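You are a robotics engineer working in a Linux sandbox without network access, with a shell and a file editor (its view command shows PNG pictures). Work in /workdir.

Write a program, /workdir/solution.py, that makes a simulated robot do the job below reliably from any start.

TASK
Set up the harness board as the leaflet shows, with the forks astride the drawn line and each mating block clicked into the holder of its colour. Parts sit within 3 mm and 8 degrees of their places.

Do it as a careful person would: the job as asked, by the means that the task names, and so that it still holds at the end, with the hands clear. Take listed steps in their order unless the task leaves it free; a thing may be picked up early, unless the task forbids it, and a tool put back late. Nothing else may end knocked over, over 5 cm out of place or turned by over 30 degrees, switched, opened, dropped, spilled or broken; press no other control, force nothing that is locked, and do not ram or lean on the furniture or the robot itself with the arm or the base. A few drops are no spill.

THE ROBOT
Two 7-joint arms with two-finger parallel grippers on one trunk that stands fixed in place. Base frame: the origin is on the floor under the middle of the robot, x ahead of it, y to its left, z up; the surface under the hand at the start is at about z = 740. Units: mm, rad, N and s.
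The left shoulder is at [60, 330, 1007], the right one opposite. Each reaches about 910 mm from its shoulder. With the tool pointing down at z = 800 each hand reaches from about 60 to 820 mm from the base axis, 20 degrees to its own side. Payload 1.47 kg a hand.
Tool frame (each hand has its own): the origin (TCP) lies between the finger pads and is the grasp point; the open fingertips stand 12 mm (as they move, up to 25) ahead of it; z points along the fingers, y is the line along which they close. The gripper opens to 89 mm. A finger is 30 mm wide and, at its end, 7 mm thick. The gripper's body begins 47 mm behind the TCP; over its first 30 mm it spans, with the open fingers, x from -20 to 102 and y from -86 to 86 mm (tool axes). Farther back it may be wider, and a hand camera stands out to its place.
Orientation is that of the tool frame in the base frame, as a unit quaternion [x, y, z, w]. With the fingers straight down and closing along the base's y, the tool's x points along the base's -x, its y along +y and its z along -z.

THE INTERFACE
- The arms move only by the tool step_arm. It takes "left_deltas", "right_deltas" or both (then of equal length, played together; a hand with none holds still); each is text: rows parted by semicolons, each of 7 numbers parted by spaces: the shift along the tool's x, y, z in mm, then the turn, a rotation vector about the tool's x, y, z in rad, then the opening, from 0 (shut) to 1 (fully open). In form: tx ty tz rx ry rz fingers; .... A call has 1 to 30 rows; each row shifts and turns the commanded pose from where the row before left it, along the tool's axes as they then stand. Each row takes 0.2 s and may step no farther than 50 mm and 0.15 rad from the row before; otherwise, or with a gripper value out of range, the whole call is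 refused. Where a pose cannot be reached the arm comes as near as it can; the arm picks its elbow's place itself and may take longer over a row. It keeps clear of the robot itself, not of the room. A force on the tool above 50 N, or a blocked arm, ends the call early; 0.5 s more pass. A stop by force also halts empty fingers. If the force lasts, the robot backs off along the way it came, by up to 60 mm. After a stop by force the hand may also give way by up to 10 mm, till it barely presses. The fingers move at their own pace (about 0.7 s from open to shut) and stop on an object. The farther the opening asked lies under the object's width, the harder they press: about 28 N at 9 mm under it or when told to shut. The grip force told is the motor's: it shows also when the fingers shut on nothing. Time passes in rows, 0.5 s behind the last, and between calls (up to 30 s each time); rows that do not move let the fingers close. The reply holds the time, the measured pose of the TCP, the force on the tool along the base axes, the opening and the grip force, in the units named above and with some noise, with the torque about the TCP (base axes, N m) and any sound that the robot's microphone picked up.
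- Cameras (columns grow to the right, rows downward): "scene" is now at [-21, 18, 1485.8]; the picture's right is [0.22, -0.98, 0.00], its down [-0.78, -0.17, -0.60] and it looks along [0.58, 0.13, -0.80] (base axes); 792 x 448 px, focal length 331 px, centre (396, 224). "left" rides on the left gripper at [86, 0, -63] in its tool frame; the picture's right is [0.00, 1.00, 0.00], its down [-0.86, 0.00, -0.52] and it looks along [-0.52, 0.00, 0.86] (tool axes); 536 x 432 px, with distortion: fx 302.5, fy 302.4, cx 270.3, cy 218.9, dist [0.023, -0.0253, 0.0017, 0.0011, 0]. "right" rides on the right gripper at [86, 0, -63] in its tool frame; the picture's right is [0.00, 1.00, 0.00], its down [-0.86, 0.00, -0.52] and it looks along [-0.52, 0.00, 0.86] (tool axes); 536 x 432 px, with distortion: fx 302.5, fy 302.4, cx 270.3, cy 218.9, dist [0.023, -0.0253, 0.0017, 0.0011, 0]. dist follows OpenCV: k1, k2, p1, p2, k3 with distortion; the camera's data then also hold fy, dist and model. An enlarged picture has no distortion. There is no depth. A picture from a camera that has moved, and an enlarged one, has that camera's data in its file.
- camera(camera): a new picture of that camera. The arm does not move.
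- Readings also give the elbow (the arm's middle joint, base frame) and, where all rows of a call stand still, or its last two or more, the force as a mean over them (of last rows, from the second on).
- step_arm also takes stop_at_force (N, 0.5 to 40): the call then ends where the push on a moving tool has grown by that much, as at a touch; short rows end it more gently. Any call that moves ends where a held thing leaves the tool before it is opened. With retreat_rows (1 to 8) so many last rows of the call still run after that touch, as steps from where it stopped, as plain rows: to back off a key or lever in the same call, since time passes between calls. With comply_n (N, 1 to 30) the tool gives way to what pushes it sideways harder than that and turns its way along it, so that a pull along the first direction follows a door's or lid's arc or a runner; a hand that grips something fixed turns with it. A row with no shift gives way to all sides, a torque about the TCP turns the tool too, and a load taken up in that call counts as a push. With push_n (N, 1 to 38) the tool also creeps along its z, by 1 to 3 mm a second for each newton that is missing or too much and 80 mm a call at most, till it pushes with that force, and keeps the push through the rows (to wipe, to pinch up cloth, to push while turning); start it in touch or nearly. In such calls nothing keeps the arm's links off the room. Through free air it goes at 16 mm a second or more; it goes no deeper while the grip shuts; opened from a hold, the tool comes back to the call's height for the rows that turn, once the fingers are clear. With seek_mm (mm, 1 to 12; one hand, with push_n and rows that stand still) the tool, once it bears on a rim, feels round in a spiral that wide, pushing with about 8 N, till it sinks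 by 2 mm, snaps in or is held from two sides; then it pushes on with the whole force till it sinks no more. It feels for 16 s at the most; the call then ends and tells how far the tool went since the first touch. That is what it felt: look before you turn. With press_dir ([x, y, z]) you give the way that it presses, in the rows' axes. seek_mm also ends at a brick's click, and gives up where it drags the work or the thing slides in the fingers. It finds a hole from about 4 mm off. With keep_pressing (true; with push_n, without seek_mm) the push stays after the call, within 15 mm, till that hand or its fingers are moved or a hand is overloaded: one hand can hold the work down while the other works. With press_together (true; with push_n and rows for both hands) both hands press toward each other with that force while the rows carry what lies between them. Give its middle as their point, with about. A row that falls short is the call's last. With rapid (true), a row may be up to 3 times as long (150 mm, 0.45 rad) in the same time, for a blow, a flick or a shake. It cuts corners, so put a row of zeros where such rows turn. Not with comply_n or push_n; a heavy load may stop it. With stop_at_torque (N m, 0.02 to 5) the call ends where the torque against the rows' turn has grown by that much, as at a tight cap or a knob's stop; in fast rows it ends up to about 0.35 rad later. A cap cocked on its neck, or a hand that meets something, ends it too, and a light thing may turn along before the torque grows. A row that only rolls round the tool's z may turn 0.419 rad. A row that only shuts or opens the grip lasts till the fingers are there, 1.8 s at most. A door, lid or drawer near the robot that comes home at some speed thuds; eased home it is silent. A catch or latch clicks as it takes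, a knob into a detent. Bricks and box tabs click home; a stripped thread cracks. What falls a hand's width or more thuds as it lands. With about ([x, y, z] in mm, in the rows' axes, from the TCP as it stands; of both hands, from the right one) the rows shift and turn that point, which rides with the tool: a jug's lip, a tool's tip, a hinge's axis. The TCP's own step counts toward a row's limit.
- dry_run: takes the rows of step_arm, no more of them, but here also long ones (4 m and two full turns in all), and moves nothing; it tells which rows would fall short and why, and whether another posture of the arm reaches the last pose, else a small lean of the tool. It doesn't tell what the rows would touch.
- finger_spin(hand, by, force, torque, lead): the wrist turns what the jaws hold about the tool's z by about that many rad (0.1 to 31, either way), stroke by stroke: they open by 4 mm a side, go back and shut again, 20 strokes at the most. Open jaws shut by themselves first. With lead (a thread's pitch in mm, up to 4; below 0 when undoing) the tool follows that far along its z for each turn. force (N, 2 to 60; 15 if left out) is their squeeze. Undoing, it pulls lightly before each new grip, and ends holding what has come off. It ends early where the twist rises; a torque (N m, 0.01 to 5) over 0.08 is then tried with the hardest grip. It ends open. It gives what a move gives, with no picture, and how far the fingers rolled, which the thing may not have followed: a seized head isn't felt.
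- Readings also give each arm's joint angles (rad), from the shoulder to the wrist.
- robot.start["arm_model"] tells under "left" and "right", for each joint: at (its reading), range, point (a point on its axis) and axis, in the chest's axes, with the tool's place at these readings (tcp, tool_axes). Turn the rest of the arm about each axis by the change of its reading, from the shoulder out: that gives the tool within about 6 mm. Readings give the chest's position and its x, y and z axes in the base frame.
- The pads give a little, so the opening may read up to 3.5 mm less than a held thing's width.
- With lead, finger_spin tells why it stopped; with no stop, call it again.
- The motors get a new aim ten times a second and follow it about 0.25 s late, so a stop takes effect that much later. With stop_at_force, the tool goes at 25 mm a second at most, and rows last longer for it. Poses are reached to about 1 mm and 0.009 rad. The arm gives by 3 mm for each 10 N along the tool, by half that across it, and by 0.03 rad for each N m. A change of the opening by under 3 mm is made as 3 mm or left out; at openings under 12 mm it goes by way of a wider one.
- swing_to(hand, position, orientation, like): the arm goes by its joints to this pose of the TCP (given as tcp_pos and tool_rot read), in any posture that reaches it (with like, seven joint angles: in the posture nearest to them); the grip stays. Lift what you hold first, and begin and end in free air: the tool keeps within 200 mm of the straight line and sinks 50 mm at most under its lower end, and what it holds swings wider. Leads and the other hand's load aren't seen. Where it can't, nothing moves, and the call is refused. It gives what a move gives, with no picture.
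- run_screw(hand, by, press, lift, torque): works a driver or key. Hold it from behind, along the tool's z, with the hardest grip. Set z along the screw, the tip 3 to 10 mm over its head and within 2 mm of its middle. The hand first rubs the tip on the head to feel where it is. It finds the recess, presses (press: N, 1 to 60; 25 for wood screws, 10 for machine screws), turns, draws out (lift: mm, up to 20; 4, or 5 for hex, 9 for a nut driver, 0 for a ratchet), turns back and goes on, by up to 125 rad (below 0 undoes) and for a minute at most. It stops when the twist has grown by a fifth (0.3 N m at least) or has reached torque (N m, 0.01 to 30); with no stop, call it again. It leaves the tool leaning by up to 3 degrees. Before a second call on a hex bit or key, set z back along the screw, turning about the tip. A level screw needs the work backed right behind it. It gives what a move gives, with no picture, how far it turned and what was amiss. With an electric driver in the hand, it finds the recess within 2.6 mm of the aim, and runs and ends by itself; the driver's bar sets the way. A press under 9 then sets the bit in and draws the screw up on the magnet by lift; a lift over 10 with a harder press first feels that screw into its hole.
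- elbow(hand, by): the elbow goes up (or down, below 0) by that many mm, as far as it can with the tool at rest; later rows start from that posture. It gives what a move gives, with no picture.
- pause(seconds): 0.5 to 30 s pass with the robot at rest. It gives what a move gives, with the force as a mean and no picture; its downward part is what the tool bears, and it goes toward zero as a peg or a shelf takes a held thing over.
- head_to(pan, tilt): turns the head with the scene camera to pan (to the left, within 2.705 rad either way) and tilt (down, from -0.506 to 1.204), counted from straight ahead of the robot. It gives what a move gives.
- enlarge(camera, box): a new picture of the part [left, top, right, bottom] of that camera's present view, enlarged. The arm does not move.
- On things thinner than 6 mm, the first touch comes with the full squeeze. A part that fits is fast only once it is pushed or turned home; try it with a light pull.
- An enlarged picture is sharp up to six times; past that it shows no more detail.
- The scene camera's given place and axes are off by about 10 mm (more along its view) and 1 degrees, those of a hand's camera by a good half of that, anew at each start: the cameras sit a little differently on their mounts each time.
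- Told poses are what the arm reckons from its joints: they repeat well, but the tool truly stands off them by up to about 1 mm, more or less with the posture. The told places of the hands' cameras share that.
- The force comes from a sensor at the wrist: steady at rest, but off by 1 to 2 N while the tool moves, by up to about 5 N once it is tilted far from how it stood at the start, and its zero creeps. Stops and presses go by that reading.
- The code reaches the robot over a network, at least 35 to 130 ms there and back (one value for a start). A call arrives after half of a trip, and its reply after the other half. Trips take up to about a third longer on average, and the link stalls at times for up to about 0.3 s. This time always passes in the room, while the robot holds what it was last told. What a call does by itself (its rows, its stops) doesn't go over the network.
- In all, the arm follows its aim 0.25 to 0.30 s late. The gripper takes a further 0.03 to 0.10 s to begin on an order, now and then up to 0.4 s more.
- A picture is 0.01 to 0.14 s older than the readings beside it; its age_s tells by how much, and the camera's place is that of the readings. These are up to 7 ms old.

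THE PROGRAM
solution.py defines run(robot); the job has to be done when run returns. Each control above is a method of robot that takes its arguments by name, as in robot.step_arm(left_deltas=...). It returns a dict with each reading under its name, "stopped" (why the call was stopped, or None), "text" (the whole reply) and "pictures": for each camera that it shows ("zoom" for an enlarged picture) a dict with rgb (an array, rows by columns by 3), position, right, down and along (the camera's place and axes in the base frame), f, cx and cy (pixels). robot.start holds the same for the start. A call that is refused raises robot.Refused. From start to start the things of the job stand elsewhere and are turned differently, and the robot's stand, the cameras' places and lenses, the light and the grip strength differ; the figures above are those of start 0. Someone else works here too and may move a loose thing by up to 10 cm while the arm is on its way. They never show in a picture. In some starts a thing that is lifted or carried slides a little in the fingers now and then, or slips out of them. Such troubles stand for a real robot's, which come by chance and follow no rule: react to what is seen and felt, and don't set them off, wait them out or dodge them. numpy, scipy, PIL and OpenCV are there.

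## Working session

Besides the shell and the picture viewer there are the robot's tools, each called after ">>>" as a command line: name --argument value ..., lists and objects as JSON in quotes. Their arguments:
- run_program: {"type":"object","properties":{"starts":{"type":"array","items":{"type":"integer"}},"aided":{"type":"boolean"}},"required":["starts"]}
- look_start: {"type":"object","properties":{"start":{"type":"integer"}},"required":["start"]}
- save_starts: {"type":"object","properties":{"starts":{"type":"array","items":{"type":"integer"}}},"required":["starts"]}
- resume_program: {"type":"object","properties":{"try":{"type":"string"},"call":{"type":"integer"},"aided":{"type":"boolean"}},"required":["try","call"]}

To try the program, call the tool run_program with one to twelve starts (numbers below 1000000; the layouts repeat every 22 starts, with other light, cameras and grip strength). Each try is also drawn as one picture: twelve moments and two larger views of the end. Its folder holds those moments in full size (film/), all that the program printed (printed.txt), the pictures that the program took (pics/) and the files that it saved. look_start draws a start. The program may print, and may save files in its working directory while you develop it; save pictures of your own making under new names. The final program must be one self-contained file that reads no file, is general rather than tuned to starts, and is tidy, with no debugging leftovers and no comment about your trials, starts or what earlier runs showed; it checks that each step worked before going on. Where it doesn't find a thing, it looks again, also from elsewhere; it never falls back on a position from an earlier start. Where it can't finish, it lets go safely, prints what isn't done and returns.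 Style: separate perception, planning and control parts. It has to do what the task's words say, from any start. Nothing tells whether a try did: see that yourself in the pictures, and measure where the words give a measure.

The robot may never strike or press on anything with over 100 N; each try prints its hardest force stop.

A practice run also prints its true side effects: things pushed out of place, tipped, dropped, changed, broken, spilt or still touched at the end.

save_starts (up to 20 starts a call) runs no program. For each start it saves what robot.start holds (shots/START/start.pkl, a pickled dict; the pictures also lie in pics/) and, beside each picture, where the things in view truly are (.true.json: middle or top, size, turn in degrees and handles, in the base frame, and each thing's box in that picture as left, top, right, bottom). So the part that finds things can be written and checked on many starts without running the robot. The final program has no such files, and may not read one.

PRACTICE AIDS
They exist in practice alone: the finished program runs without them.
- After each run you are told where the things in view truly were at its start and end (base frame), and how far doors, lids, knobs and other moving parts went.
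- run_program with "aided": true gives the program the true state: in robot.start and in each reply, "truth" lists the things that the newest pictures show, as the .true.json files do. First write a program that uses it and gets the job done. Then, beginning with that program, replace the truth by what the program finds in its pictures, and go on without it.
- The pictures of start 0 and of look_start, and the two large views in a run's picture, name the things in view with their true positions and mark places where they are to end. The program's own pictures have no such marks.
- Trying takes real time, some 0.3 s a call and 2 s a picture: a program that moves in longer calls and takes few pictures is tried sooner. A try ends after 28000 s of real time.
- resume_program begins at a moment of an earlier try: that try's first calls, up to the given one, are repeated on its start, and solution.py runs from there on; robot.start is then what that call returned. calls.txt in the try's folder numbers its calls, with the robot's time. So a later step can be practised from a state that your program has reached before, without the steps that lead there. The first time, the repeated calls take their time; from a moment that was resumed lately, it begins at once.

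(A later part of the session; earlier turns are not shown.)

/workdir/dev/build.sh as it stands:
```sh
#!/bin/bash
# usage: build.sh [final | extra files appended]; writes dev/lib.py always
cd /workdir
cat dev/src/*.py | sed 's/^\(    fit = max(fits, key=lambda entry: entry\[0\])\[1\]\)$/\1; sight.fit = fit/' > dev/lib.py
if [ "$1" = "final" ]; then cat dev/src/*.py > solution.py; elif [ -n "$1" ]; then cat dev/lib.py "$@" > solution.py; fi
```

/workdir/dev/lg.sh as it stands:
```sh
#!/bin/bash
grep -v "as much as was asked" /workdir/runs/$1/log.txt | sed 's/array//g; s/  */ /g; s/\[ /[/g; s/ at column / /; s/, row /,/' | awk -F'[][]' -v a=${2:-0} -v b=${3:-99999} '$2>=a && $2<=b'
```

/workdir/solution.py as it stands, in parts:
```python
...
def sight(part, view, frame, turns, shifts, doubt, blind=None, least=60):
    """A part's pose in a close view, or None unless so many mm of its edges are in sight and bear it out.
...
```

```bash
cd /workdir/dev; for r in ../runs/035* ../runs/036*; do r=$(basename $r); echo "== $r"; ./lg.sh $r | awk '/PLAN/{p=$0} /reply stopped/{s=$0} /SETBACK/{print "  " substr(p,1,110); if(s) print "    " substr(s,1,90); print "    " $0; s=""}'; done; ./lg.sh 035_start212 | sed -n 1,24p | cut -c1-150
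```

```text
== 035_start212
  [129] PLAN holder [408.9 -54.8 755. ] red holder 0,2.5 left w 56 tilt 0>0 final cost 1.0
    [150] reply stopped in row 8 (left hand): the held thing left the tool; the commanded pose
    [150] SETBACK the left hand met something
== 036_start219
  [221] PLAN fork [419. 214.2 770.9] fork 4,3 right w 26 tilt -0>0 final cost 1.0
    [231] reply stopped in row 7 (right hand): the held thing left the tool; the commanded pos
    [231] SETBACK the right hand was stopped as it rose
== 036_start220
== 036_start221
  [309] PLAN holder [421.5 -276.4 755.1] blue holder 6,0.5 right w 56 tilt -0>0 final cost 1.1
    [322] SETBACK the fingers missed a holder
== 036_start222
== 036_start223
== 036_start224
  [448] PLAN block [709.6 -85.4 748.8] red block 0,2.5 right w 28 tilt 51>-39 [540. -330. 740.] cost 6.0
    [462] reply stopped (right hand): the held thing left the tool; the commanded pose is now 
    [462] SETBACK the right arm was stopped on its way
== 036_start225
== 036_start226
  [81] PLAN post [492.9 309.9 770.8] post 0,0 left w 20 tilt -13>-13 final cost 1.6
    [94] reply stopped (left hand): the held thing left the tool; the commanded pose is now th
    [94] SETBACK the left arm was stopped on its way
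== 036_start227
  [85] PLAN post [745.5 79.4 770.8] post 2,2 left w 20 tilt -13>-13 final cost 1.7
    [100] reply stopped in row 7 (left hand): the held thing left the tool; the commanded pose
    [100] SETBACK the left hand was stopped as it rose
  [525] PLAN block [375. -135. 748.9] blue block 6,0.5 right w 28 tilt -26>64 [300. -240. 740.] cost 6.0
    [543] reply stopped in row 9 (right hand): the held thing left the tool; the commanded pos
    [543] SETBACK the right hand met something
== 036_start228
  [216] PLAN fork [750.2 47.8 770.9] fork 5,1 left w 26 tilt -13>-13 final cost 2.9
    [231] reply stopped (left hand): the held thing left the tool; the commanded pose is now t
    [231] SETBACK the left arm was stopped on its way
== 036_start229
  [344] PLAN block [445.5 -134. 748.9] blue block 6,0.5 left w 28 tilt -26>64 [375. 120. 740.] cost 6.2
    [353] SETBACK the fingers missed a block
== 036_start230
  [61] PLAN post [576.8 359.6 770.8] post 2,0 left w 20 tilt -13>-13 final cost 1.6
    [72] reply stopped in row 7 (left hand): the held thing left the tool; the commanded pose 
    [72] SETBACK the left hand was stopped as it rose
  [466] PLAN holder [515.5 -346.4 755. ] blue holder 6,0.5 right w 56 tilt 0>0 final cost 1.2
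    [483] reply stopped (right hand): the held thing left the tool; the commanded pose is now 
    [483] SETBACK the right arm was stopped on its way
  [568] PLAN holder [777. -185.9 754.8] green holder 4.5,4 right w 26 tilt 39>39 final cost 7.8
    [586] reply stopped in row 13 (right hand): the held thing left the tool; the commanded po
    [586] SETBACK the right hand met something
[58] SURVEY [583. 43.9 760. -0. -0. -90.6] 15 parts, 7 loose
[58] PLAN fork [387.5 96. 747.3] fork 1,2 left w 26 tilt 54>-39 final cost 5.2
[63] rest fork (([389.2, 95.2, 747.8]), ([-2.1, 0.5, 0.3, 0.1, 0.5, -0.6])) sup 0.91 
[68] grip 25.8
[70] held fork (([389.1, 95.9, 838.8]), ([-0.3, 0.1, 1.3, 0.1, -0.1, -0.2])) sup 0.93 
[74] held fork (([583.4, 122.8, 862.1]), ([-0. , -0.7, -0.2, 0. , 0.1, 0.2])) sup 0.89 
[76] held fork (([583.6, 123.6, 800.3]), ([0. , -0.3, -0.1, -0.1, 0. , 0.1])) sup 0.87 
[76] seat fork 1,2 [0.5 0.8 0.7 0. -0.1 0.1]
[78] PUSH fork w 26 tilt -39 short 0.3 False
[81] home fork (([584.9, 125.4, 777.5]), ([0.6, 1.3, -0.1, 1.1, -0.1, -0.3])) sup 0.90 True
[81] PLAN holder [409.4 -170.9 755. ] blue holder 6,0.5 right w 56 tilt -0>0 final cost 1.0
[88] rest holder (([409.6, -170.7, 754.8]), ([-0. , -0.2, -0.2, 0.3, 0.2, 0.2])) sup 0.99 
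[93] grip 55.9
[95] held holder (([408.1, -169. , 846.7]), ([1.5, -0.2, -0.8, 0.2, -0. , -0.1])) sup 0.97 
[98] held holder (([642.5, -76.6, 847.1]), ([0.1, 0. , 0. , 0.4, 0. , 0.1])) sup 1.00 
[100] held holder (([640.2, -75.9, 783.7]), ([0.1, -0.1, 0.2, -0. , -0.1, -0.1])) sup 0.99 
[100] seat blue holder 6,0.5 [-1.6 0.5 -0.3 -0.1 -0. 0.2]
[102] PUSH holder w 56 tilt 0 short 0.8 False
[105] home holder (([640.8, -76.2, 760.5]), ([-0.6, 0.1, -0.2, 0.1, 0.3, 0.6])) sup 0.98 True
[105] PLAN holder [473. -334. 755.] green holder 4.5,4 right w 56 tilt -0>0 final cost 1.1
[110] rest holder (([474.2, -334.7, 754.3]), ([0.6, -1.3, -0.7, -0.1, -0.3, -0.2])) sup 0.98 
[115] grip 55.9
[117] held holder (([475.3, -333. , 847.1]), ([1.3, 0.9, 0.3, 1.4, 0.1, -0.2])) sup 0.90 
[122] held holder (([502.9, -15.2, 846.2]), ([-0. , 0.3, -0.3, 0.6, 0.2, 0.2])) sup 1.00 
```

```bash
cd /workdir && dev/build.sh final && python -c "import solution; print('ok')" && grep -c "REC\|pickle\|sight.fit" solution.py; awk 'length>120' solution.py | wc -l; cp solution.py dev/final_v2.py; diff dev/final_v1.py solution.py
```

```text
ok
0
0
155c155
< UNSEEN, OTHER, TABLE, WOOD, RED, GREEN, BLUE, YELLOW, DARK, PALE, HAND = range(11)
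---
> UNSEEN, OTHER, TABLE, WOOD, RED, GREEN, BLUE, YELLOW, DARK, GREY, PALE, HAND = range(12)
421a422,426
> def shades(colour):
>     """The classes in which a thing of this colour shows: black shines grey where the light strikes it."""
>     return [DARK, GREY] if colour == DARK else [colour]
> 
> 
473c478,479
<             (PALE, light > -0.1)]
---
>             (PALE, light > -0.1),
>             (GREY, (red > 0.09) & (red < 0.45) & (blue > 0))]
488c494,495
<         weights[[TABLE, WOOD, PALE, colour]] = -1, -0.7, -0.7, 1
---
>         weights[[TABLE, WOOD, PALE]] = -1, -0.7, -0.7
>         weights[shades(colour)] = 1
646c653
<         starts, goes_on = within == colour, beyond == colour
---
>         starts, goes_on = np.isin(within, shades(colour)), np.isin(beyond, shades(colour))
970c977
<     """The likeliest part of a kind at a spot and its score, up to 1; or None."""
---
>     """The likeliest part of a kind at a spot, and by how much its score exceeds that of a doubtful one; or None."""
986c993
<     return (score, part) if score > (0.61 if colour == DARK else 0.5) else None
---
>     return score - (0.61 if colour == DARK else 0.5), part
997,998c1004,1005
< def find_parts(views, board, wanted, known=()):
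<     """Find the wanted parts, a list of (kind, colour), besides those that are known."""
---
> def find_parts(views, board, wanted, known=(), leniency=0.0):
>     """Find the wanted parts, a list of (kind, colour), besides those that are known; leniency admits doubtful ones."""
1011c1018
<     for _, part in sorted(filter(None, candidates), key=lambda entry: -entry[0]):
---
>     for merit, part in sorted(filter(None, candidates), key=lambda entry: -entry[0]):
1013c1020
<         if not twin and (part.kind, part.colour) in left:
---
>         if merit > -leniency and not twin and (part.kind, part.colour) in left:
1074a1082
>     labels[labels == GREY] = OTHER
2103c2111,2112
< SAG = 0.8       # how far the tool goes on after a gentle touch
---
> LENIENCY = 0.03  # by how much less a part has to look like one after each dead end
> SAG = 0.8        # how far the tool goes on after a gentle touch
2108c2117
< def board_stations(side, board):
---
> def board_stations(side, board, veer=0.0):
2110c2119
<     ahead = bearing(side, board[:3, 3])
---
>     ahead = bearing(side, board[:3, 3]) + veer
2123c2132
<     return stations[:3] + board_stations(side, board) + stations[3:]
---
>     return stations[:3] + board_stations(side, board, min(round_, 1) * random.uniform(-25, 25)) + stations[3:]
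2189c2198,2199
<         loose = find_parts(views, board, parts_besides(seated + self.held), seated)
---
>         leniency = LENIENCY * max(self.dead_ends.values(), default=0)
>         loose = find_parts(views, board, parts_besides(seated + self.held), seated, leniency)
2298a2309
>         """Sight the load and its seat and push it in; after a miss, draw it straight out and aim anew."""
2313a2325,2327
>             arm.approach(shift(z=depth + 2) @ arm.tool)
>             if not upright_enough(goal @ hold.grasp.tool, leeway=True):
>                 break
```

>>> run_program --starts '[231,232,233,234,235,236,237,238,239,240,241,242]' --aided false

```text
start 231: the program ran to its end; ended at 1008 s after 573 calls; force stops 0; side effects: none; picture: runs/037_start231/film.png
truly, at the start (base frame, mm): harness board middle [428.0, -43.0, 750.0], turned 3.0 degrees; wire fork middle [567.0, 283.0, 771.0], turned -40.0 degrees; wire fork middle [612.0, -71.0, 771.0], turned 53.0 degrees; wire fork middle [884.0, 144.0, 771.0], turned 60.0 degrees; wire fork middle [665.0, -18.0, 771.0], turned 24.0 degrees; wire fork middle [764.0, 126.0, 771.0], turned 21.0 degrees; corner post middle [470.0, 158.0, 770.0], turned -15.0 degrees; corner post middle [660.0, 26.0, 770.0], turned -123.0 degrees; corner post middle [741.0, 292.0, 770.0], turned 28.0 degrees; corner post middle [652.0, 298.0, 770.0], turned 108.0 degrees; green holder middle [758.0, -82.0, 755.0], turned -85.0 degrees; red holder middle [752.0, -173.0, 755.0], turned 71.0 degrees; blue holder middle [526.0, -205.0, 755.0], turned -21.0 degrees; green mating block middle [670.0, -128.0, 749.0], turned 120.0 degrees; red mating block middle [507.0, -393.0, 749.0], turned 150.0 degrees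; blue mating block middle [417.0, -199.0, 749.0], turned -123.0 degrees
truly, at the end (base frame, mm): harness board middle [428.0, -43.0, 750.0], turned 3.0 degrees; wire fork middle [506.0, 2.0, 777.0], turned -87.0 degrees; wire fork middle [470.0, -80.0, 777.0], turned -177.0 degrees; wire fork middle [348.0, -47.0, 777.0], turned -87.0 degrees; wire fork middle [428.0, -42.0, 777.0], turned 93.0 degrees; wire fork middle [386.0, -5.0, 777.0], turned -177.0 degrees; corner post middle [468.0, -40.0, 776.0], turned -178.0 degrees; corner post middle [304.0, 31.0, 776.0], turned 95.0 degrees; corner post middle [388.0, -45.0, 776.0], turned 90.0 degrees; corner post middle [384.0, 35.0, 776.0], turned 94.0 degrees; green holder middle [493.0, -119.0, 761.0], turned 3.0 degrees; red holder middle [309.0, -69.0, 761.0], turned -87.0 degrees; blue holder middle [545.0, 24.0, 761.0], turned -87.0 degrees; green mating block middle [493.0, -119.0, 780.0], turned -177.0 degrees; red mating block middle [309.0, -69.0, 780.0], turned -87.0 degrees; blue mating block middle [545.0, 24.0, 780.0], turned -87.0 degrees
Setback: the right arm was stopped on its way.
The board is set up.

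start 232: the program ran to its end; ended at 856 s after 511 calls; force stops 0; side effects: none; picture: runs/037_start232/film.png
truly, at the start (base frame, mm): harness board middle [637.0, 40.0, 750.0], turned -90.0 degrees; wire fork middle [787.0, 380.0, 771.0], turned -166.0 degrees; wire fork middle [786.0, 336.0, 771.0], turned -33.0 degrees; wire fork middle [553.0, 376.0, 771.0], turned -118.0 degrees; wire fork middle [487.0, 121.0, 771.0], turned 146.0 degrees; wire fork middle [775.0, 171.0, 771.0], turned -174.0 degrees; corner post middle [773.0, 260.0, 770.0], turned 167.0 degrees; corner post middle [416.0, 307.0, 770.0], turned 159.0 degrees; corner post middle [612.0, 366.0, 770.0], turned 68.0 degrees; corner post middle [748.0, 217.0, 770.0], turned -75.0 degrees; green holder middle [557.0, -330.0, 755.0], turned 94.0 degrees; red holder middle [665.0, -188.0, 761.0], turned -83.0 degrees; blue holder middle [388.0, -127.0, 755.0], turned -178.0 degrees; green mating block middle [716.0, -343.0, 749.0], turned 108.0 degrees; red mating block middle [483.0, -188.0, 749.0], turned -112.0 degrees; blue mating block middle [662.0, -297.0, 749.0], turned 149.0 degrees
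truly, at the end (base frame, mm): harness board middle [637.0, 40.0, 750.0], turned -90.0 degrees; wire fork middle [637.0, 120.0, 777.0], turned 180.0 degrees; wire fork middle [637.0, 40.0, 777.0], turned 0.0 degrees; wire fork middle [677.0, 80.0, 777.0], turned 90.0 degrees; wire fork middle [677.0, -40.0, 777.0], turned -180.0 degrees; wire fork middle [597.0, 0.0, 777.0], turned -90.0 degrees; corner post middle [637.0, 80.0, 776.0], turned 86.0 degrees; corner post middle [717.0, 80.0, 776.0], turned -90.0 degrees; corner post middle [717.0, 160.0, 776.0], turned -91.0 degrees; corner post middle [637.0, 0.0, 776.0], turned -89.0 degrees; green holder middle [557.0, -20.0, 761.0], turned 90.0 degrees; red holder middle [617.0, 160.0, 761.0], turned 0.0 degrees; blue holder middle [698.0, -80.0, 761.0], turned 0.0 degrees; green mating block middle [557.0, -20.0, 780.0], turned 90.0 degrees; red mating block middle [617.0, 160.0, 780.0], turned 0.0 degrees; blue mating block middle [698.0, -80.0, 780.0], turned 0.0 degrees
Setback: the right arm was stopped on its way.
The board is set up.

start 233: the program ran to its end; ended at 1203 s after 714 calls; force stops 0; side effects: none; picture: runs/037_start233/film.png
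truly, at the start (base frame, mm): harness board middle [481.0, -29.0, 750.0], turned -174.0 degrees; wire fork middle [704.0, 45.0, 771.0], turned -16.0 degrees; wire fork middle [365.0, 163.0, 771.0], turned -21.0 degrees; wire fork middle [726.0, 228.0, 747.0], turned 90.0 degrees; wire fork middle [495.0, 135.0, 771.0], turned -87.0 degrees; wire fork middle [669.0, -79.0, 771.0], turned 84.0 degrees; corner post middle [581.0, 315.0, 770.0], turned -52.0 degrees; corner post middle [737.0, -2.0, 770.0], turned 179.0 degrees; corner post middle [634.0, 331.0, 770.0], turned 131.0 degrees; corner post middle [750.0, 321.0, 770.0], turned 136.0 degrees; green holder middle [745.0, -299.0, 755.0], turned 160.0 degrees; red holder middle [674.0, -316.0, 755.0], turned -114.0 degrees; blue holder middle [411.0, -258.0, 755.0], turned 83.0 degrees; green mating block middle [718.0, -75.0, 749.0], turned -160.0 degrees; red mating block middle [682.0, -160.0, 749.0], turned 93.0 degrees; blue mating block middle [549.0, -399.0, 749.0], turned 72.0 degrees
truly, at the end (base frame, mm): harness board middle [481.0, -29.0, 750.0], turned -174.0 degrees; wire fork middle [437.0, 7.0, 777.0], turned 6.0 degrees; wire fork middle [525.0, -64.0, 777.0], turned -174.0 degrees; wire fork middle [405.0, -77.0, 777.0], turned 96.0 degrees; wire fork middle [560.0, -21.0, 777.0], turned 96.0 degrees; wire fork middle [481.0, -29.0, 777.0], turned 96.0 degrees; corner post middle [529.0, -104.0, 776.0], turned 95.0 degrees; corner post middle [441.0, -33.0, 776.0], turned 6.0 degrees; corner post middle [521.0, -25.0, 776.0], turned 93.0 degrees; corner post middle [608.0, -96.0, 776.0], turned 95.0 degrees; green holder middle [413.0, 44.0, 761.0], turned 6.0 degrees; red holder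 middle [598.0, 3.0, 761.0], turned -84.0 degrees; blue holder middle [368.0, -100.0, 761.0], turned 96.0 degrees; green mating block middle [413.0, 44.0, 780.0], turned 6.0 degrees; red mating block middle [598.0, 3.0, 780.0], turned 96.0 degrees; blue mating block middle [368.0, -100.0, 780.0], turned 96.0 degrees
Setback: the right hand was stopped as it rose.
Setback: the right arm was stopped on its way.
The board is set up.

start 234: the program ran to its end; ended at 826 s after 473 calls; force stops 0; side effects: none; picture: runs/037_start234/film.png
truly, at the start (base frame, mm): harness board middle [584.0, 44.0, 750.0], turned -90.0 degrees; wire fork middle [673.0, 374.0, 771.0], turned -20.0 degrees; wire fork middle [757.0, 336.0, 771.0], turned 138.0 degrees; wire fork middle [365.0, 210.0, 771.0], turned 16.0 degrees; wire fork middle [418.0, 40.0, 771.0], turned -35.0 degrees; wire fork middle [719.0, 131.0, 771.0], turned 3.0 degrees; corner post middle [402.0, 284.0, 770.0], turned 110.0 degrees; corner post middle [423.0, 131.0, 770.0], turned -158.0 degrees; corner post middle [533.0, 388.0, 770.0], turned -173.0 degrees; corner post middle [363.0, 127.0, 770.0], turned 74.0 degrees; green holder middle [474.0, -336.0, 755.0], turned -144.0 degrees; red holder middle [409.0, -55.0, 755.0], turned 175.0 degrees; blue holder middle [411.0, -172.0, 755.0], turned -44.0 degrees; green mating block middle [477.0, -275.0, 749.0], turned 11.0 degrees; red mating block middle [570.0, -307.0, 749.0], turned -159.0 degrees; blue mating block middle [673.0, -294.0, 749.0], turned -100.0 degrees
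truly, at the end (base frame, mm): harness board middle [584.0, 44.0, 750.0], turned -90.0 degrees; wire fork middle [624.0, 83.0, 777.0], turned 90.0 degrees; wire fork middle [543.0, 4.0, 777.0], turned 90.0 degrees; wire fork middle [584.0, 44.0, 777.0], turned 0.0 degrees; wire fork middle [623.0, -37.0, 777.0], turned 0.0 degrees; wire fork middle [584.0, 124.0, 777.0], turned 180.0 degrees; corner post middle [584.0, 84.0, 776.0], turned -92.0 degrees; corner post middle [665.0, 163.0, 776.0], turned 179.0 degrees; corner post middle [664.0, 83.0, 776.0], turned -1.0 degrees; corner post middle [583.0, 4.0, 776.0], turned 1.0 degrees; green holder middle [503.0, -15.0, 761.0], turned 90.0 degrees; red holder middle [565.0, 164.0, 761.0], turned -1.0 degrees; blue holder middle [643.0, -77.0, 761.0], turned -1.0 degrees; green mating block middle [503.0, -15.0, 780.0], turned 90.0 degrees; red mating block middle [565.0, 164.0, 780.0], turned 179.0 degrees; blue mating block middle [643.0, -77.0, 780.0], turned 179.0 degrees
The board is set up.

start 235: the program ran to its end; ended at 1013 s after 600 calls; force stops 0; side effects: none; picture: runs/037_start235/film.png
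truly, at the start (base frame, mm): harness board middle [603.0, 51.0, 750.0], turned -91.0 degrees; wire fork middle [374.0, 70.0, 771.0], turned -120.0 degrees; wire fork middle [732.0, 243.0, 771.0], turned 20.0 degrees; wire fork middle [455.0, 52.0, 771.0], turned -132.0 degrees; wire fork middle [394.0, 316.0, 771.0], turned 63.0 degrees; wire fork middle [639.0, 383.0, 771.0], turned 111.0 degrees; corner post middle [795.0, 318.0, 770.0], turned 64.0 degrees; corner post middle [753.0, 354.0, 770.0], turned 22.0 degrees; corner post middle [361.0, 123.0, 770.0], turned 18.0 degrees; corner post middle [742.0, 121.0, 770.0], turned 65.0 degrees; green holder middle [384.0, -235.0, 755.0], turned -167.0 degrees; red holder middle [525.0, -312.0, 755.0], turned 72.0 degrees; blue holder middle [358.0, -57.0, 755.0], turned -161.0 degrees; green mating block middle [611.0, -386.0, 749.0], turned -80.0 degrees; red mating block middle [745.0, 17.0, 749.0], turned 126.0 degrees; blue mating block middle [335.0, -325.0, 749.0], turned -72.0 degrees
truly, at the end (base frame, mm): harness board middle [603.0, 51.0, 750.0], turned -91.0 degrees; wire fork middle [644.0, 90.0, 777.0], turned -90.0 degrees; wire fork middle [563.0, 11.0, 777.0], turned 89.0 degrees; wire fork middle [642.0, -30.0, 777.0], turned 0.0 degrees; wire fork middle [604.0, 131.0, 777.0], turned -1.0 degrees; wire fork middle [603.0, 51.0, 777.0], turned 180.0 degrees; corner post middle [604.0, 91.0, 776.0], turned 2.0 degrees; corner post middle [603.0, 11.0, 776.0], turned -90.0 degrees; corner post middle [685.0, 170.0, 776.0], turned 179.0 degrees; corner post middle [684.0, 90.0, 776.0], turned -1.0 degrees; green holder middle [522.0, -8.0, 761.0], turned -91.0 degrees; red holder middle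 [585.0, 171.0, 761.0], turned 0.0 degrees; blue holder middle [662.0, -70.0, 761.0], turned 0.0 degrees; green mating block middle [522.0, -8.0, 780.0], turned -91.0 degrees; red mating block middle [585.0, 171.0, 780.0], turned 0.0 degrees; blue mating block middle [662.0, -70.0, 780.0], turned -180.0 degrees
Setback: the fingers missed a holder.
The board is set up.

start 236: the program ran to its end; ended at 954 s after 577 calls; force stops 0; side effects: none; picture: runs/037_start236/film.png
truly, at the start (base frame, mm): harness board middle [597.0, 74.0, 750.0], turned -94.0 degrees; wire fork middle [447.0, 466.0, 771.0], turned -91.0 degrees; wire fork middle [344.0, 229.0, 771.0], turned -51.0 degrees; wire fork middle [783.0, 392.0, 771.0], turned -34.0 degrees; wire fork middle [722.0, 328.0, 771.0], turned 106.0 degrees; wire fork middle [587.0, 449.0, 771.0], turned 119.0 degrees; corner post middle [385.0, 395.0, 770.0], turned 84.0 degrees; corner post middle [459.0, 409.0, 770.0], turned 166.0 degrees; corner post middle [545.0, 398.0, 770.0], turned -119.0 degrees; corner post middle [392.0, 224.0, 770.0], turned 131.0 degrees; green holder middle [793.0, -186.0, 755.0], turned 171.0 degrees; red holder middle [525.0, -262.0, 755.0], turned -155.0 degrees; blue holder middle [387.0, -190.0, 755.0], turned -2.0 degrees; green mating block middle [711.0, -259.0, 749.0], turned -149.0 degrees; red mating block middle [343.0, 26.0, 749.0], turned -83.0 degrees; blue mating block middle [604.0, -234.0, 749.0], turned 165.0 degrees
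truly, at the end (base frame, mm): harness board middle [597.0, 74.0, 750.0], turned -94.0 degrees; wire fork middle [640.0, 111.0, 777.0], turned -94.0 degrees; wire fork middle [631.0, -9.0, 777.0], turned -4.0 degrees; wire fork middle [603.0, 154.0, 777.0], turned -4.0 degrees; wire fork middle [554.0, 37.0, 777.0], turned -95.0 degrees; wire fork middle [597.0, 74.0, 777.0], turned -5.0 degrees; corner post middle [600.0, 114.0, 776.0], turned -4.0 degrees; corner post middle [686.0, 187.0, 776.0], turned 175.0 degrees; corner post middle [680.0, 108.0, 776.0], turned 85.0 degrees; corner post middle [594.0, 34.0, 776.0], turned -4.0 degrees; green holder middle [513.0, 21.0, 761.0], turned -94.0 degrees; red holder middle [587.0, 196.0, 761.0], turned 176.0 degrees; blue holder middle [648.0, -50.0, 761.0], turned 176.0 degrees; green mating block middle [513.0, 21.0, 780.0], turned -94.0 degrees; red mating block middle [587.0, 196.0, 780.0], turned -5.0 degrees; blue mating block middle [648.0, -50.0, 780.0], turned -4.0 degrees
Setback: the fingers missed a block.
The board is set up.

start 237: the program ran to its end; ended at 1161 s after 666 calls; force stops 0; side effects: none; picture: runs/037_start237/film.png
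truly, at the start (base frame, mm): harness board middle [687.0, 90.0, 750.0], turned -90.0 degrees; wire fork middle [464.0, 332.0, 771.0], turned -69.0 degrees; wire fork middle [865.0, 432.0, 771.0], turned 157.0 degrees; wire fork middle [471.0, 226.0, 771.0], turned 129.0 degrees; wire fork middle [745.0, 443.0, 771.0], turned 15.0 degrees; wire fork middle [541.0, 398.0, 771.0], turned -114.0 degrees; corner post middle [713.0, 403.0, 750.0], turned 3.0 degrees; corner post middle [552.0, 216.0, 770.0], turned 39.0 degrees; corner post middle [845.0, 343.0, 770.0], turned 7.0 degrees; corner post middle [830.0, 112.0, 770.0], turned -91.0 degrees; green holder middle [500.0, 141.0, 755.0], turned 174.0 degrees; red holder middle [720.0, -233.0, 755.0], turned 12.0 degrees; blue holder middle [516.0, 28.0, 755.0], turned 145.0 degrees; green mating block middle [526.0, -87.0, 749.0], turned -131.0 degrees; red mating block middle [552.0, -282.0, 749.0], turned 36.0 degrees; blue mating block middle [459.0, -126.0, 749.0], turned -31.0 degrees
truly, at the end (base frame, mm): harness board middle [687.0, 90.0, 750.0], turned -90.0 degrees; wire fork middle [687.0, 90.0, 777.0], turned 0.0 degrees; wire fork middle [687.0, 170.0, 777.0], turned 0.0 degrees; wire fork middle [727.0, 130.0, 777.0], turned -90.0 degrees; wire fork middle [647.0, 50.0, 777.0], turned -90.0 degrees; wire fork middle [727.0, 10.0, 777.0], turned 0.0 degrees; corner post middle [687.0, 130.0, 776.0], turned -90.0 degrees; corner post middle [767.0, 130.0, 776.0], turned -178.0 degrees; corner post middle [767.0, 210.0, 776.0], turned -88.0 degrees; corner post middle [687.0, 50.0, 776.0], turned -90.0 degrees; green holder middle [607.0, 31.0, 761.0], turned 90.0 degrees; red holder middle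 [667.0, 210.0, 761.0], turned 0.0 degrees; blue holder middle [746.0, -30.0, 761.0], turned -180.0 degrees; green mating block middle [607.0, 31.0, 780.0], turned 90.0 degrees; red mating block middle [667.0, 210.0, 780.0], turned 0.0 degrees; blue mating block middle [746.0, -30.0, 780.0], turned 0.0 degrees
Setback: the fork at column 1, row 2 does not go in.
The board is set up.

start 238: the program ran to its end; ended at 888 s after 520 calls; force stops 0; side effects: none; picture: runs/037_start238/film.png
truly, at the start (base frame, mm): harness board middle [644.0, 43.0, 750.0], turned -83.0 degrees; wire fork middle [703.0, 377.0, 747.0], turned 174.0 degrees; wire fork middle [448.0, 170.0, 771.0], turned 102.0 degrees; wire fork middle [795.0, 283.0, 771.0], turned -48.0 degrees; wire fork middle [523.0, 363.0, 771.0], turned 31.0 degrees; wire fork middle [482.0, 77.0, 771.0], turned 125.0 degrees; corner post middle [749.0, 350.0, 750.0], turned 42.0 degrees; corner post middle [797.0, 30.0, 770.0], turned -16.0 degrees; corner post middle [442.0, 91.0, 770.0], turned -92.0 degrees; corner post middle [405.0, 146.0, 770.0], turned 31.0 degrees; green holder middle [438.0, -199.0, 755.0], turned 161.0 degrees; red holder middle [824.0, -277.0, 755.0], turned -172.0 degrees; blue holder middle [681.0, -358.0, 755.0], turned -159.0 degrees; green mating block middle [471.0, -265.0, 749.0], turned 18.0 degrees; red mating block middle [588.0, -284.0, 749.0], turned -14.0 degrees; blue mating block middle [477.0, -142.0, 749.0], turned -87.0 degrees
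truly, at the end (base frame, mm): harness board middle [645.0, 43.0, 750.0], turned -83.0 degrees; wire fork middle [635.0, 122.0, 777.0], turned 7.0 degrees; wire fork middle [680.0, 87.0, 777.0], turned -83.0 degrees; wire fork middle [610.0, -2.0, 777.0], turned -83.0 degrees; wire fork middle [645.0, 43.0, 777.0], turned -173.0 degrees; wire fork middle [694.0, -32.0, 777.0], turned -173.0 degrees; corner post middle [640.0, 82.0, 776.0], turned 5.0 degrees; corner post middle [710.0, 171.0, 776.0], turned 7.0 degrees; corner post middle [649.0, 3.0, 776.0], turned -175.0 degrees; corner post middle [719.0, 92.0, 776.0], turned -173.0 degrees; green holder middle [572.0, -26.0, 761.0], turned -83.0 degrees; red holder middle [611.0, 160.0, 761.0], turned -174.0 degrees; blue holder middle [719.0, -69.0, 761.0], turned -173.0 degrees; green mating block middle [572.0, -26.0, 780.0], turned 97.0 degrees; red mating block middle [611.0, 160.0, 780.0], turned -174.0 degrees; blue mating block middle [719.0, -69.0, 780.0], turned 7.0 degrees
The board is set up.

start 239: the program ran to its end; ended at 911 s after 526 calls; force stops 0; side effects: none; picture: runs/037_start239/film.png
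truly, at the start (base frame, mm): harness board middle [636.0, -66.0, 750.0], turned -92.0 degrees; wire fork middle [324.0, 228.0, 771.0], turned 75.0 degrees; wire fork middle [430.0, 242.0, 771.0], turned -12.0 degrees; wire fork middle [597.0, 291.0, 771.0], turned -176.0 degrees; wire fork middle [423.0, 151.0, 771.0], turned 76.0 degrees; wire fork middle [523.0, 284.0, 771.0], turned -142.0 degrees; corner post middle [666.0, 292.0, 770.0], turned 46.0 degrees; corner post middle [437.0, 98.0, 770.0], turned -120.0 degrees; corner post middle [714.0, 114.0, 770.0], turned 127.0 degrees; corner post middle [767.0, 233.0, 770.0], turned -8.0 degrees; green holder middle [385.0, -158.0, 755.0], turned -31.0 degrees; red holder middle [444.0, -32.0, 755.0], turned -86.0 degrees; blue holder middle [393.0, -428.0, 755.0], turned 60.0 degrees; green mating block middle [332.0, -261.0, 749.0], turned -158.0 degrees; red mating block middle [621.0, -392.0, 749.0], turned -49.0 degrees; blue mating block middle [564.0, -379.0, 749.0], turned 79.0 degrees
truly, at the end (base frame, mm): harness board middle [636.0, -66.0, 750.0], turned -92.0 degrees; wire fork middle [677.0, -28.0, 777.0], turned -93.0 degrees; wire fork middle [672.0, -148.0, 777.0], turned -2.0 degrees; wire fork middle [636.0, -66.0, 777.0], turned -2.0 degrees; wire fork middle [639.0, 14.0, 777.0], turned -2.0 degrees; wire fork middle [594.0, -105.0, 777.0], turned -92.0 degrees; corner post middle [638.0, -26.0, 776.0], turned 88.0 degrees; corner post middle [717.0, -29.0, 776.0], turned -1.0 degrees; corner post middle [720.0, 51.0, 776.0], turned 86.0 degrees; corner post middle [634.0, -106.0, 776.0], turned -93.0 degrees; green holder middle [553.0, -122.0, 761.0], turned 88.0 degrees;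 red holder middle [621.0, 55.0, 761.0], turned 178.0 degrees; blue holder middle [691.0, -188.0, 761.0], turned -2.0 degrees; green mating block middle [553.0, -122.0, 780.0], turned -92.0 degrees; red mating block middle [621.0, 55.0, 780.0], turned 178.0 degrees; blue mating block middle [691.0, -188.0, 780.0], turned -2.0 degrees
The board is set up.

start 240: the program ran to its end; ended at 924 s after 560 calls; force stops 0; side effects: none; picture: runs/037_start240/film.png
truly, at the start (base frame, mm): harness board middle [589.0, 28.0, 750.0], turned -94.0 degrees; wire fork middle [348.0, 200.0, 771.0], turned -151.0 degrees; wire fork middle [364.0, 276.0, 771.0], turned 172.0 degrees; wire fork middle [630.0, 399.0, 771.0], turned -23.0 degrees; wire fork middle [406.0, 331.0, 771.0], turned -132.0 degrees; wire fork middle [763.0, 303.0, 771.0], turned -123.0 degrees; corner post middle [762.0, 356.0, 770.0], turned 79.0 degrees; corner post middle [395.0, 46.0, 770.0], turned -162.0 degrees; corner post middle [421.0, 102.0, 770.0], turned 165.0 degrees; corner post middle [731.0, 261.0, 770.0], turned 97.0 degrees; green holder middle [397.0, -13.0, 755.0], turned 18.0 degrees; red holder middle [366.0, -95.0, 755.0], turned -109.0 degrees; blue holder middle [695.0, -281.0, 755.0], turned -38.0 degrees; green mating block middle [607.0, -286.0, 749.0], turned -96.0 degrees; red mating block middle [593.0, -352.0, 749.0], turned -156.0 degrees; blue mating block middle [388.0, -165.0, 749.0], turned 143.0 degrees
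truly, at the end (base frame, mm): harness board middle [589.0, 28.0, 750.0], turned -94.0 degrees; wire fork middle [624.0, -54.0, 777.0], turned 177.0 degrees; wire fork middle [589.0, 28.0, 777.0], turned 177.0 degrees; wire fork middle [631.0, 66.0, 777.0], turned -94.0 degrees; wire fork middle [547.0, -9.0, 777.0], turned 86.0 degrees; wire fork middle [594.0, 108.0, 777.0], turned 176.0 degrees; corner post middle [591.0, 68.0, 776.0], turned 88.0 degrees; corner post middle [676.0, 143.0, 776.0], turned 176.0 degrees; corner post middle [671.0, 63.0, 776.0], turned 85.0 degrees; corner post middle [586.0, -11.0, 776.0], turned 89.0 degrees; green holder middle [506.0, -27.0, 761.0], turned 86.0 degrees; red holder middle [576.0, 150.0, 761.0], turned 176.0 degrees; blue holder middle [641.0, -95.0, 761.0], turned -3.0 degrees; green mating block middle [506.0, -27.0, 780.0], turned 86.0 degrees; red mating block middle [576.0, 150.0, 780.0], turned -4.0 degrees; blue mating block middle [641.0, -95.0, 780.0], turned 177.0 degrees
Setback: the right hand met something.
The board is set up.

start 241: the program ran to its end; ended at 839 s after 475 calls; force stops 0; side effects: none; picture: runs/037_start241/film.png
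truly, at the start (base frame, mm): harness board middle [587.0, 90.0, 750.0], turned -90.0 degrees; wire fork middle [346.0, 132.0, 771.0], turned 48.0 degrees; wire fork middle [416.0, 291.0, 771.0], turned 96.0 degrees; wire fork middle [454.0, 65.0, 771.0], turned -99.0 degrees; wire fork middle [419.0, 214.0, 771.0], turned 139.0 degrees; wire fork middle [427.0, 136.0, 771.0], turned 21.0 degrees; corner post middle [430.0, 408.0, 770.0], turned -44.0 degrees; corner post middle [776.0, 327.0, 770.0], turned -177.0 degrees; corner post middle [752.0, 183.0, 770.0], turned -3.0 degrees; corner post middle [579.0, 427.0, 770.0], turned -170.0 degrees; green holder middle [371.0, -36.0, 755.0], turned -179.0 degrees; red holder middle [670.0, -279.0, 755.0], turned 87.0 degrees; blue holder middle [755.0, -281.0, 755.0], turned -141.0 degrees; green mating block middle [587.0, -238.0, 749.0], turned 120.0 degrees; red mating block middle [729.0, 77.0, 749.0], turned 124.0 degrees; blue mating block middle [389.0, -121.0, 749.0], turned 30.0 degrees
truly, at the end (base frame, mm): harness board middle [587.0, 90.0, 750.0], turned -90.0 degrees; wire fork middle [587.0, 90.0, 777.0], turned -180.0 degrees; wire fork middle [587.0, 170.0, 777.0], turned 0.0 degrees; wire fork middle [627.0, 10.0, 777.0], turned 180.0 degrees; wire fork middle [547.0, 50.0, 777.0], turned -90.0 degrees; wire fork middle [627.0, 130.0, 777.0], turned -90.0 degrees; corner post middle [667.0, 210.0, 776.0], turned -92.0 degrees; corner post middle [587.0, 50.0, 776.0], turned 92.0 degrees; corner post middle [587.0, 130.0, 776.0], turned 91.0 degrees; corner post middle [667.0, 130.0, 776.0], turned 87.0 degrees; green holder middle [507.0, 30.0, 761.0], turned -90.0 degrees; red holder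 middle [567.0, 210.0, 761.0], turned 0.0 degrees; blue holder middle [647.0, -30.0, 761.0], turned 0.0 degrees; green mating block middle [507.0, 30.0, 780.0], turned 90.0 degrees; red mating block middle [567.0, 210.0, 780.0], turned 0.0 degrees; blue mating block middle [647.0, -30.0, 780.0], turned -179.0 degrees
The board is set up.

start 242: the program ran to its end; ended at 904 s after 506 calls; force stops 0; side effects: none; picture: runs/037_start242/film.png
truly, at the start (base frame, mm): harness board middle [524.0, 71.0, 750.0], turned 169.0 degrees; wire fork middle [714.0, 413.0, 771.0], turned 70.0 degrees; wire fork middle [461.0, 428.0, 771.0], turned 162.0 degrees; wire fork middle [636.0, 433.0, 771.0], turned 2.0 degrees; wire fork middle [332.0, 281.0, 771.0], turned 0.0 degrees; wire fork middle [771.0, 409.0, 771.0], turned 12.0 degrees; corner post middle [441.0, 281.0, 770.0], turned -82.0 degrees; corner post middle [890.0, 388.0, 770.0], turned 47.0 degrees; corner post middle [746.0, 234.0, 770.0], turned -166.0 degrees; corner post middle [508.0, 266.0, 770.0], turned -112.0 degrees; green holder middle [458.0, -100.0, 755.0], turned 141.0 degrees; red holder middle [846.0, -183.0, 755.0], turned -164.0 degrees; blue holder middle [782.0, -173.0, 755.0], turned 98.0 degrees; green mating block middle [626.0, -302.0, 749.0], turned -32.0 degrees; red mating block middle [557.0, -250.0, 749.0], turned 56.0 degrees; blue mating block middle [738.0, -289.0, 749.0], turned -126.0 degrees
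truly, at the end (base frame, mm): harness board middle [524.0, 71.0, 750.0], turned 169.0 degrees; wire fork middle [492.0, 117.0, 777.0], turned -11.0 degrees; wire fork middle [603.0, 55.0, 777.0], turned -101.0 degrees; wire fork middle [524.0, 70.0, 777.0], turned 79.0 degrees; wire fork middle [556.0, 24.0, 777.0], turned -10.0 degrees; wire fork middle [438.0, 47.0, 777.0], turned 79.0 degrees; corner post middle [548.0, -16.0, 776.0], turned 170.0 degrees; corner post middle [485.0, 78.0, 776.0], turned 171.0 degrees; corner post middle [563.0, 63.0, 776.0], turned -103.0 degrees; corner post middle [626.0, -31.0, 776.0], turned 82.0 degrees; green holder middle [480.0, 161.0, 761.0], turned -11.0 degrees; red holder middle [645.0, 67.0, 761.0], turned 79.0 degrees; blue holder middle [395.0, 35.0, 761.0], turned 79.0 degrees; green mating block middle [480.0, 161.0, 780.0], turned 168.0 degrees; red mating block middle [645.0, 67.0, 780.0], turned -101.0 degrees; blue mating block middle [395.0, 35.0, 780.0], turned 79.0 degrees
The board is set up.
```

```bash
cd /workdir && cmp solution.py dev/final_v2.py && echo same && wc -l solution.py && grep -n "open(\|pickle\|imwrite\|truth\|np.save\|np.load" solution.py | head; ls runs | tail -15; for s in 231 232 233 234 235 236 237 238 239 240 241 242; do echo "== $s"; cat runs/037_start$s/printed.txt; done
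```

```text
same
2443 solution.py
036_start228
036_start229
036_start230
037_start231
037_start232
037_start233
037_start234
037_start235
037_start236
037_start237
037_start238
037_start239
037_start240
037_start241
037_start242
== 231
Setback: the right arm was stopped on its way.
The board is set up.
== 232
Setback: the right arm was stopped on its way.
The board is set up.
== 233
Setback: the right hand was stopped as it rose.
Setback: the right arm was stopped on its way.
The board is set up.
== 234
The board is set up.
== 235
Setback: the fingers missed a holder.
The board is set up.
== 236
Setback: the fingers missed a block.
The board is set up.
== 237
Setback: the fork at column 1, row 2 does not go in.
The board is set up.
== 238
The board is set up.
== 239
The board is set up.
== 240
Setback: the right hand met something.
The board is set up.
== 241
The board is set up.
== 242
The board is set up.
```

```bash
cd /workdir && ls runs/037_start231 && head -20 runs/037_start231/calls.txt | cut -c1-220; for s in 231 232 233 240; do echo "== $s"; grep -n -i "stop\|left the\|slip\|thud" runs/037_start$s/calls.txt | cut -c1-260 | head -20; done
```

```text
calls.txt
film
film.png
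pics
printed.txt
solution.py
1 3.8 s swing_to
2 7.5 s swing_to
3 11.1 s swing_to
4 14.6 s swing_to
5 15.9 s head_to
6 16.1 s camera
7 16.6 s enlarge
8 16.8 s enlarge
9 18.5 s swing_to
10 18.6 s camera
11 21.1 s swing_to
12 21.2 s camera
13 23.0 s swing_to
14 23.2 s camera
15 27.4 s swing_to
16 30.7 s swing_to
17 30.9 s camera
18 34.5 s swing_to
19 37.9 s swing_to
20 38.1 s camera
== 231
== 232
== 233
== 240
```

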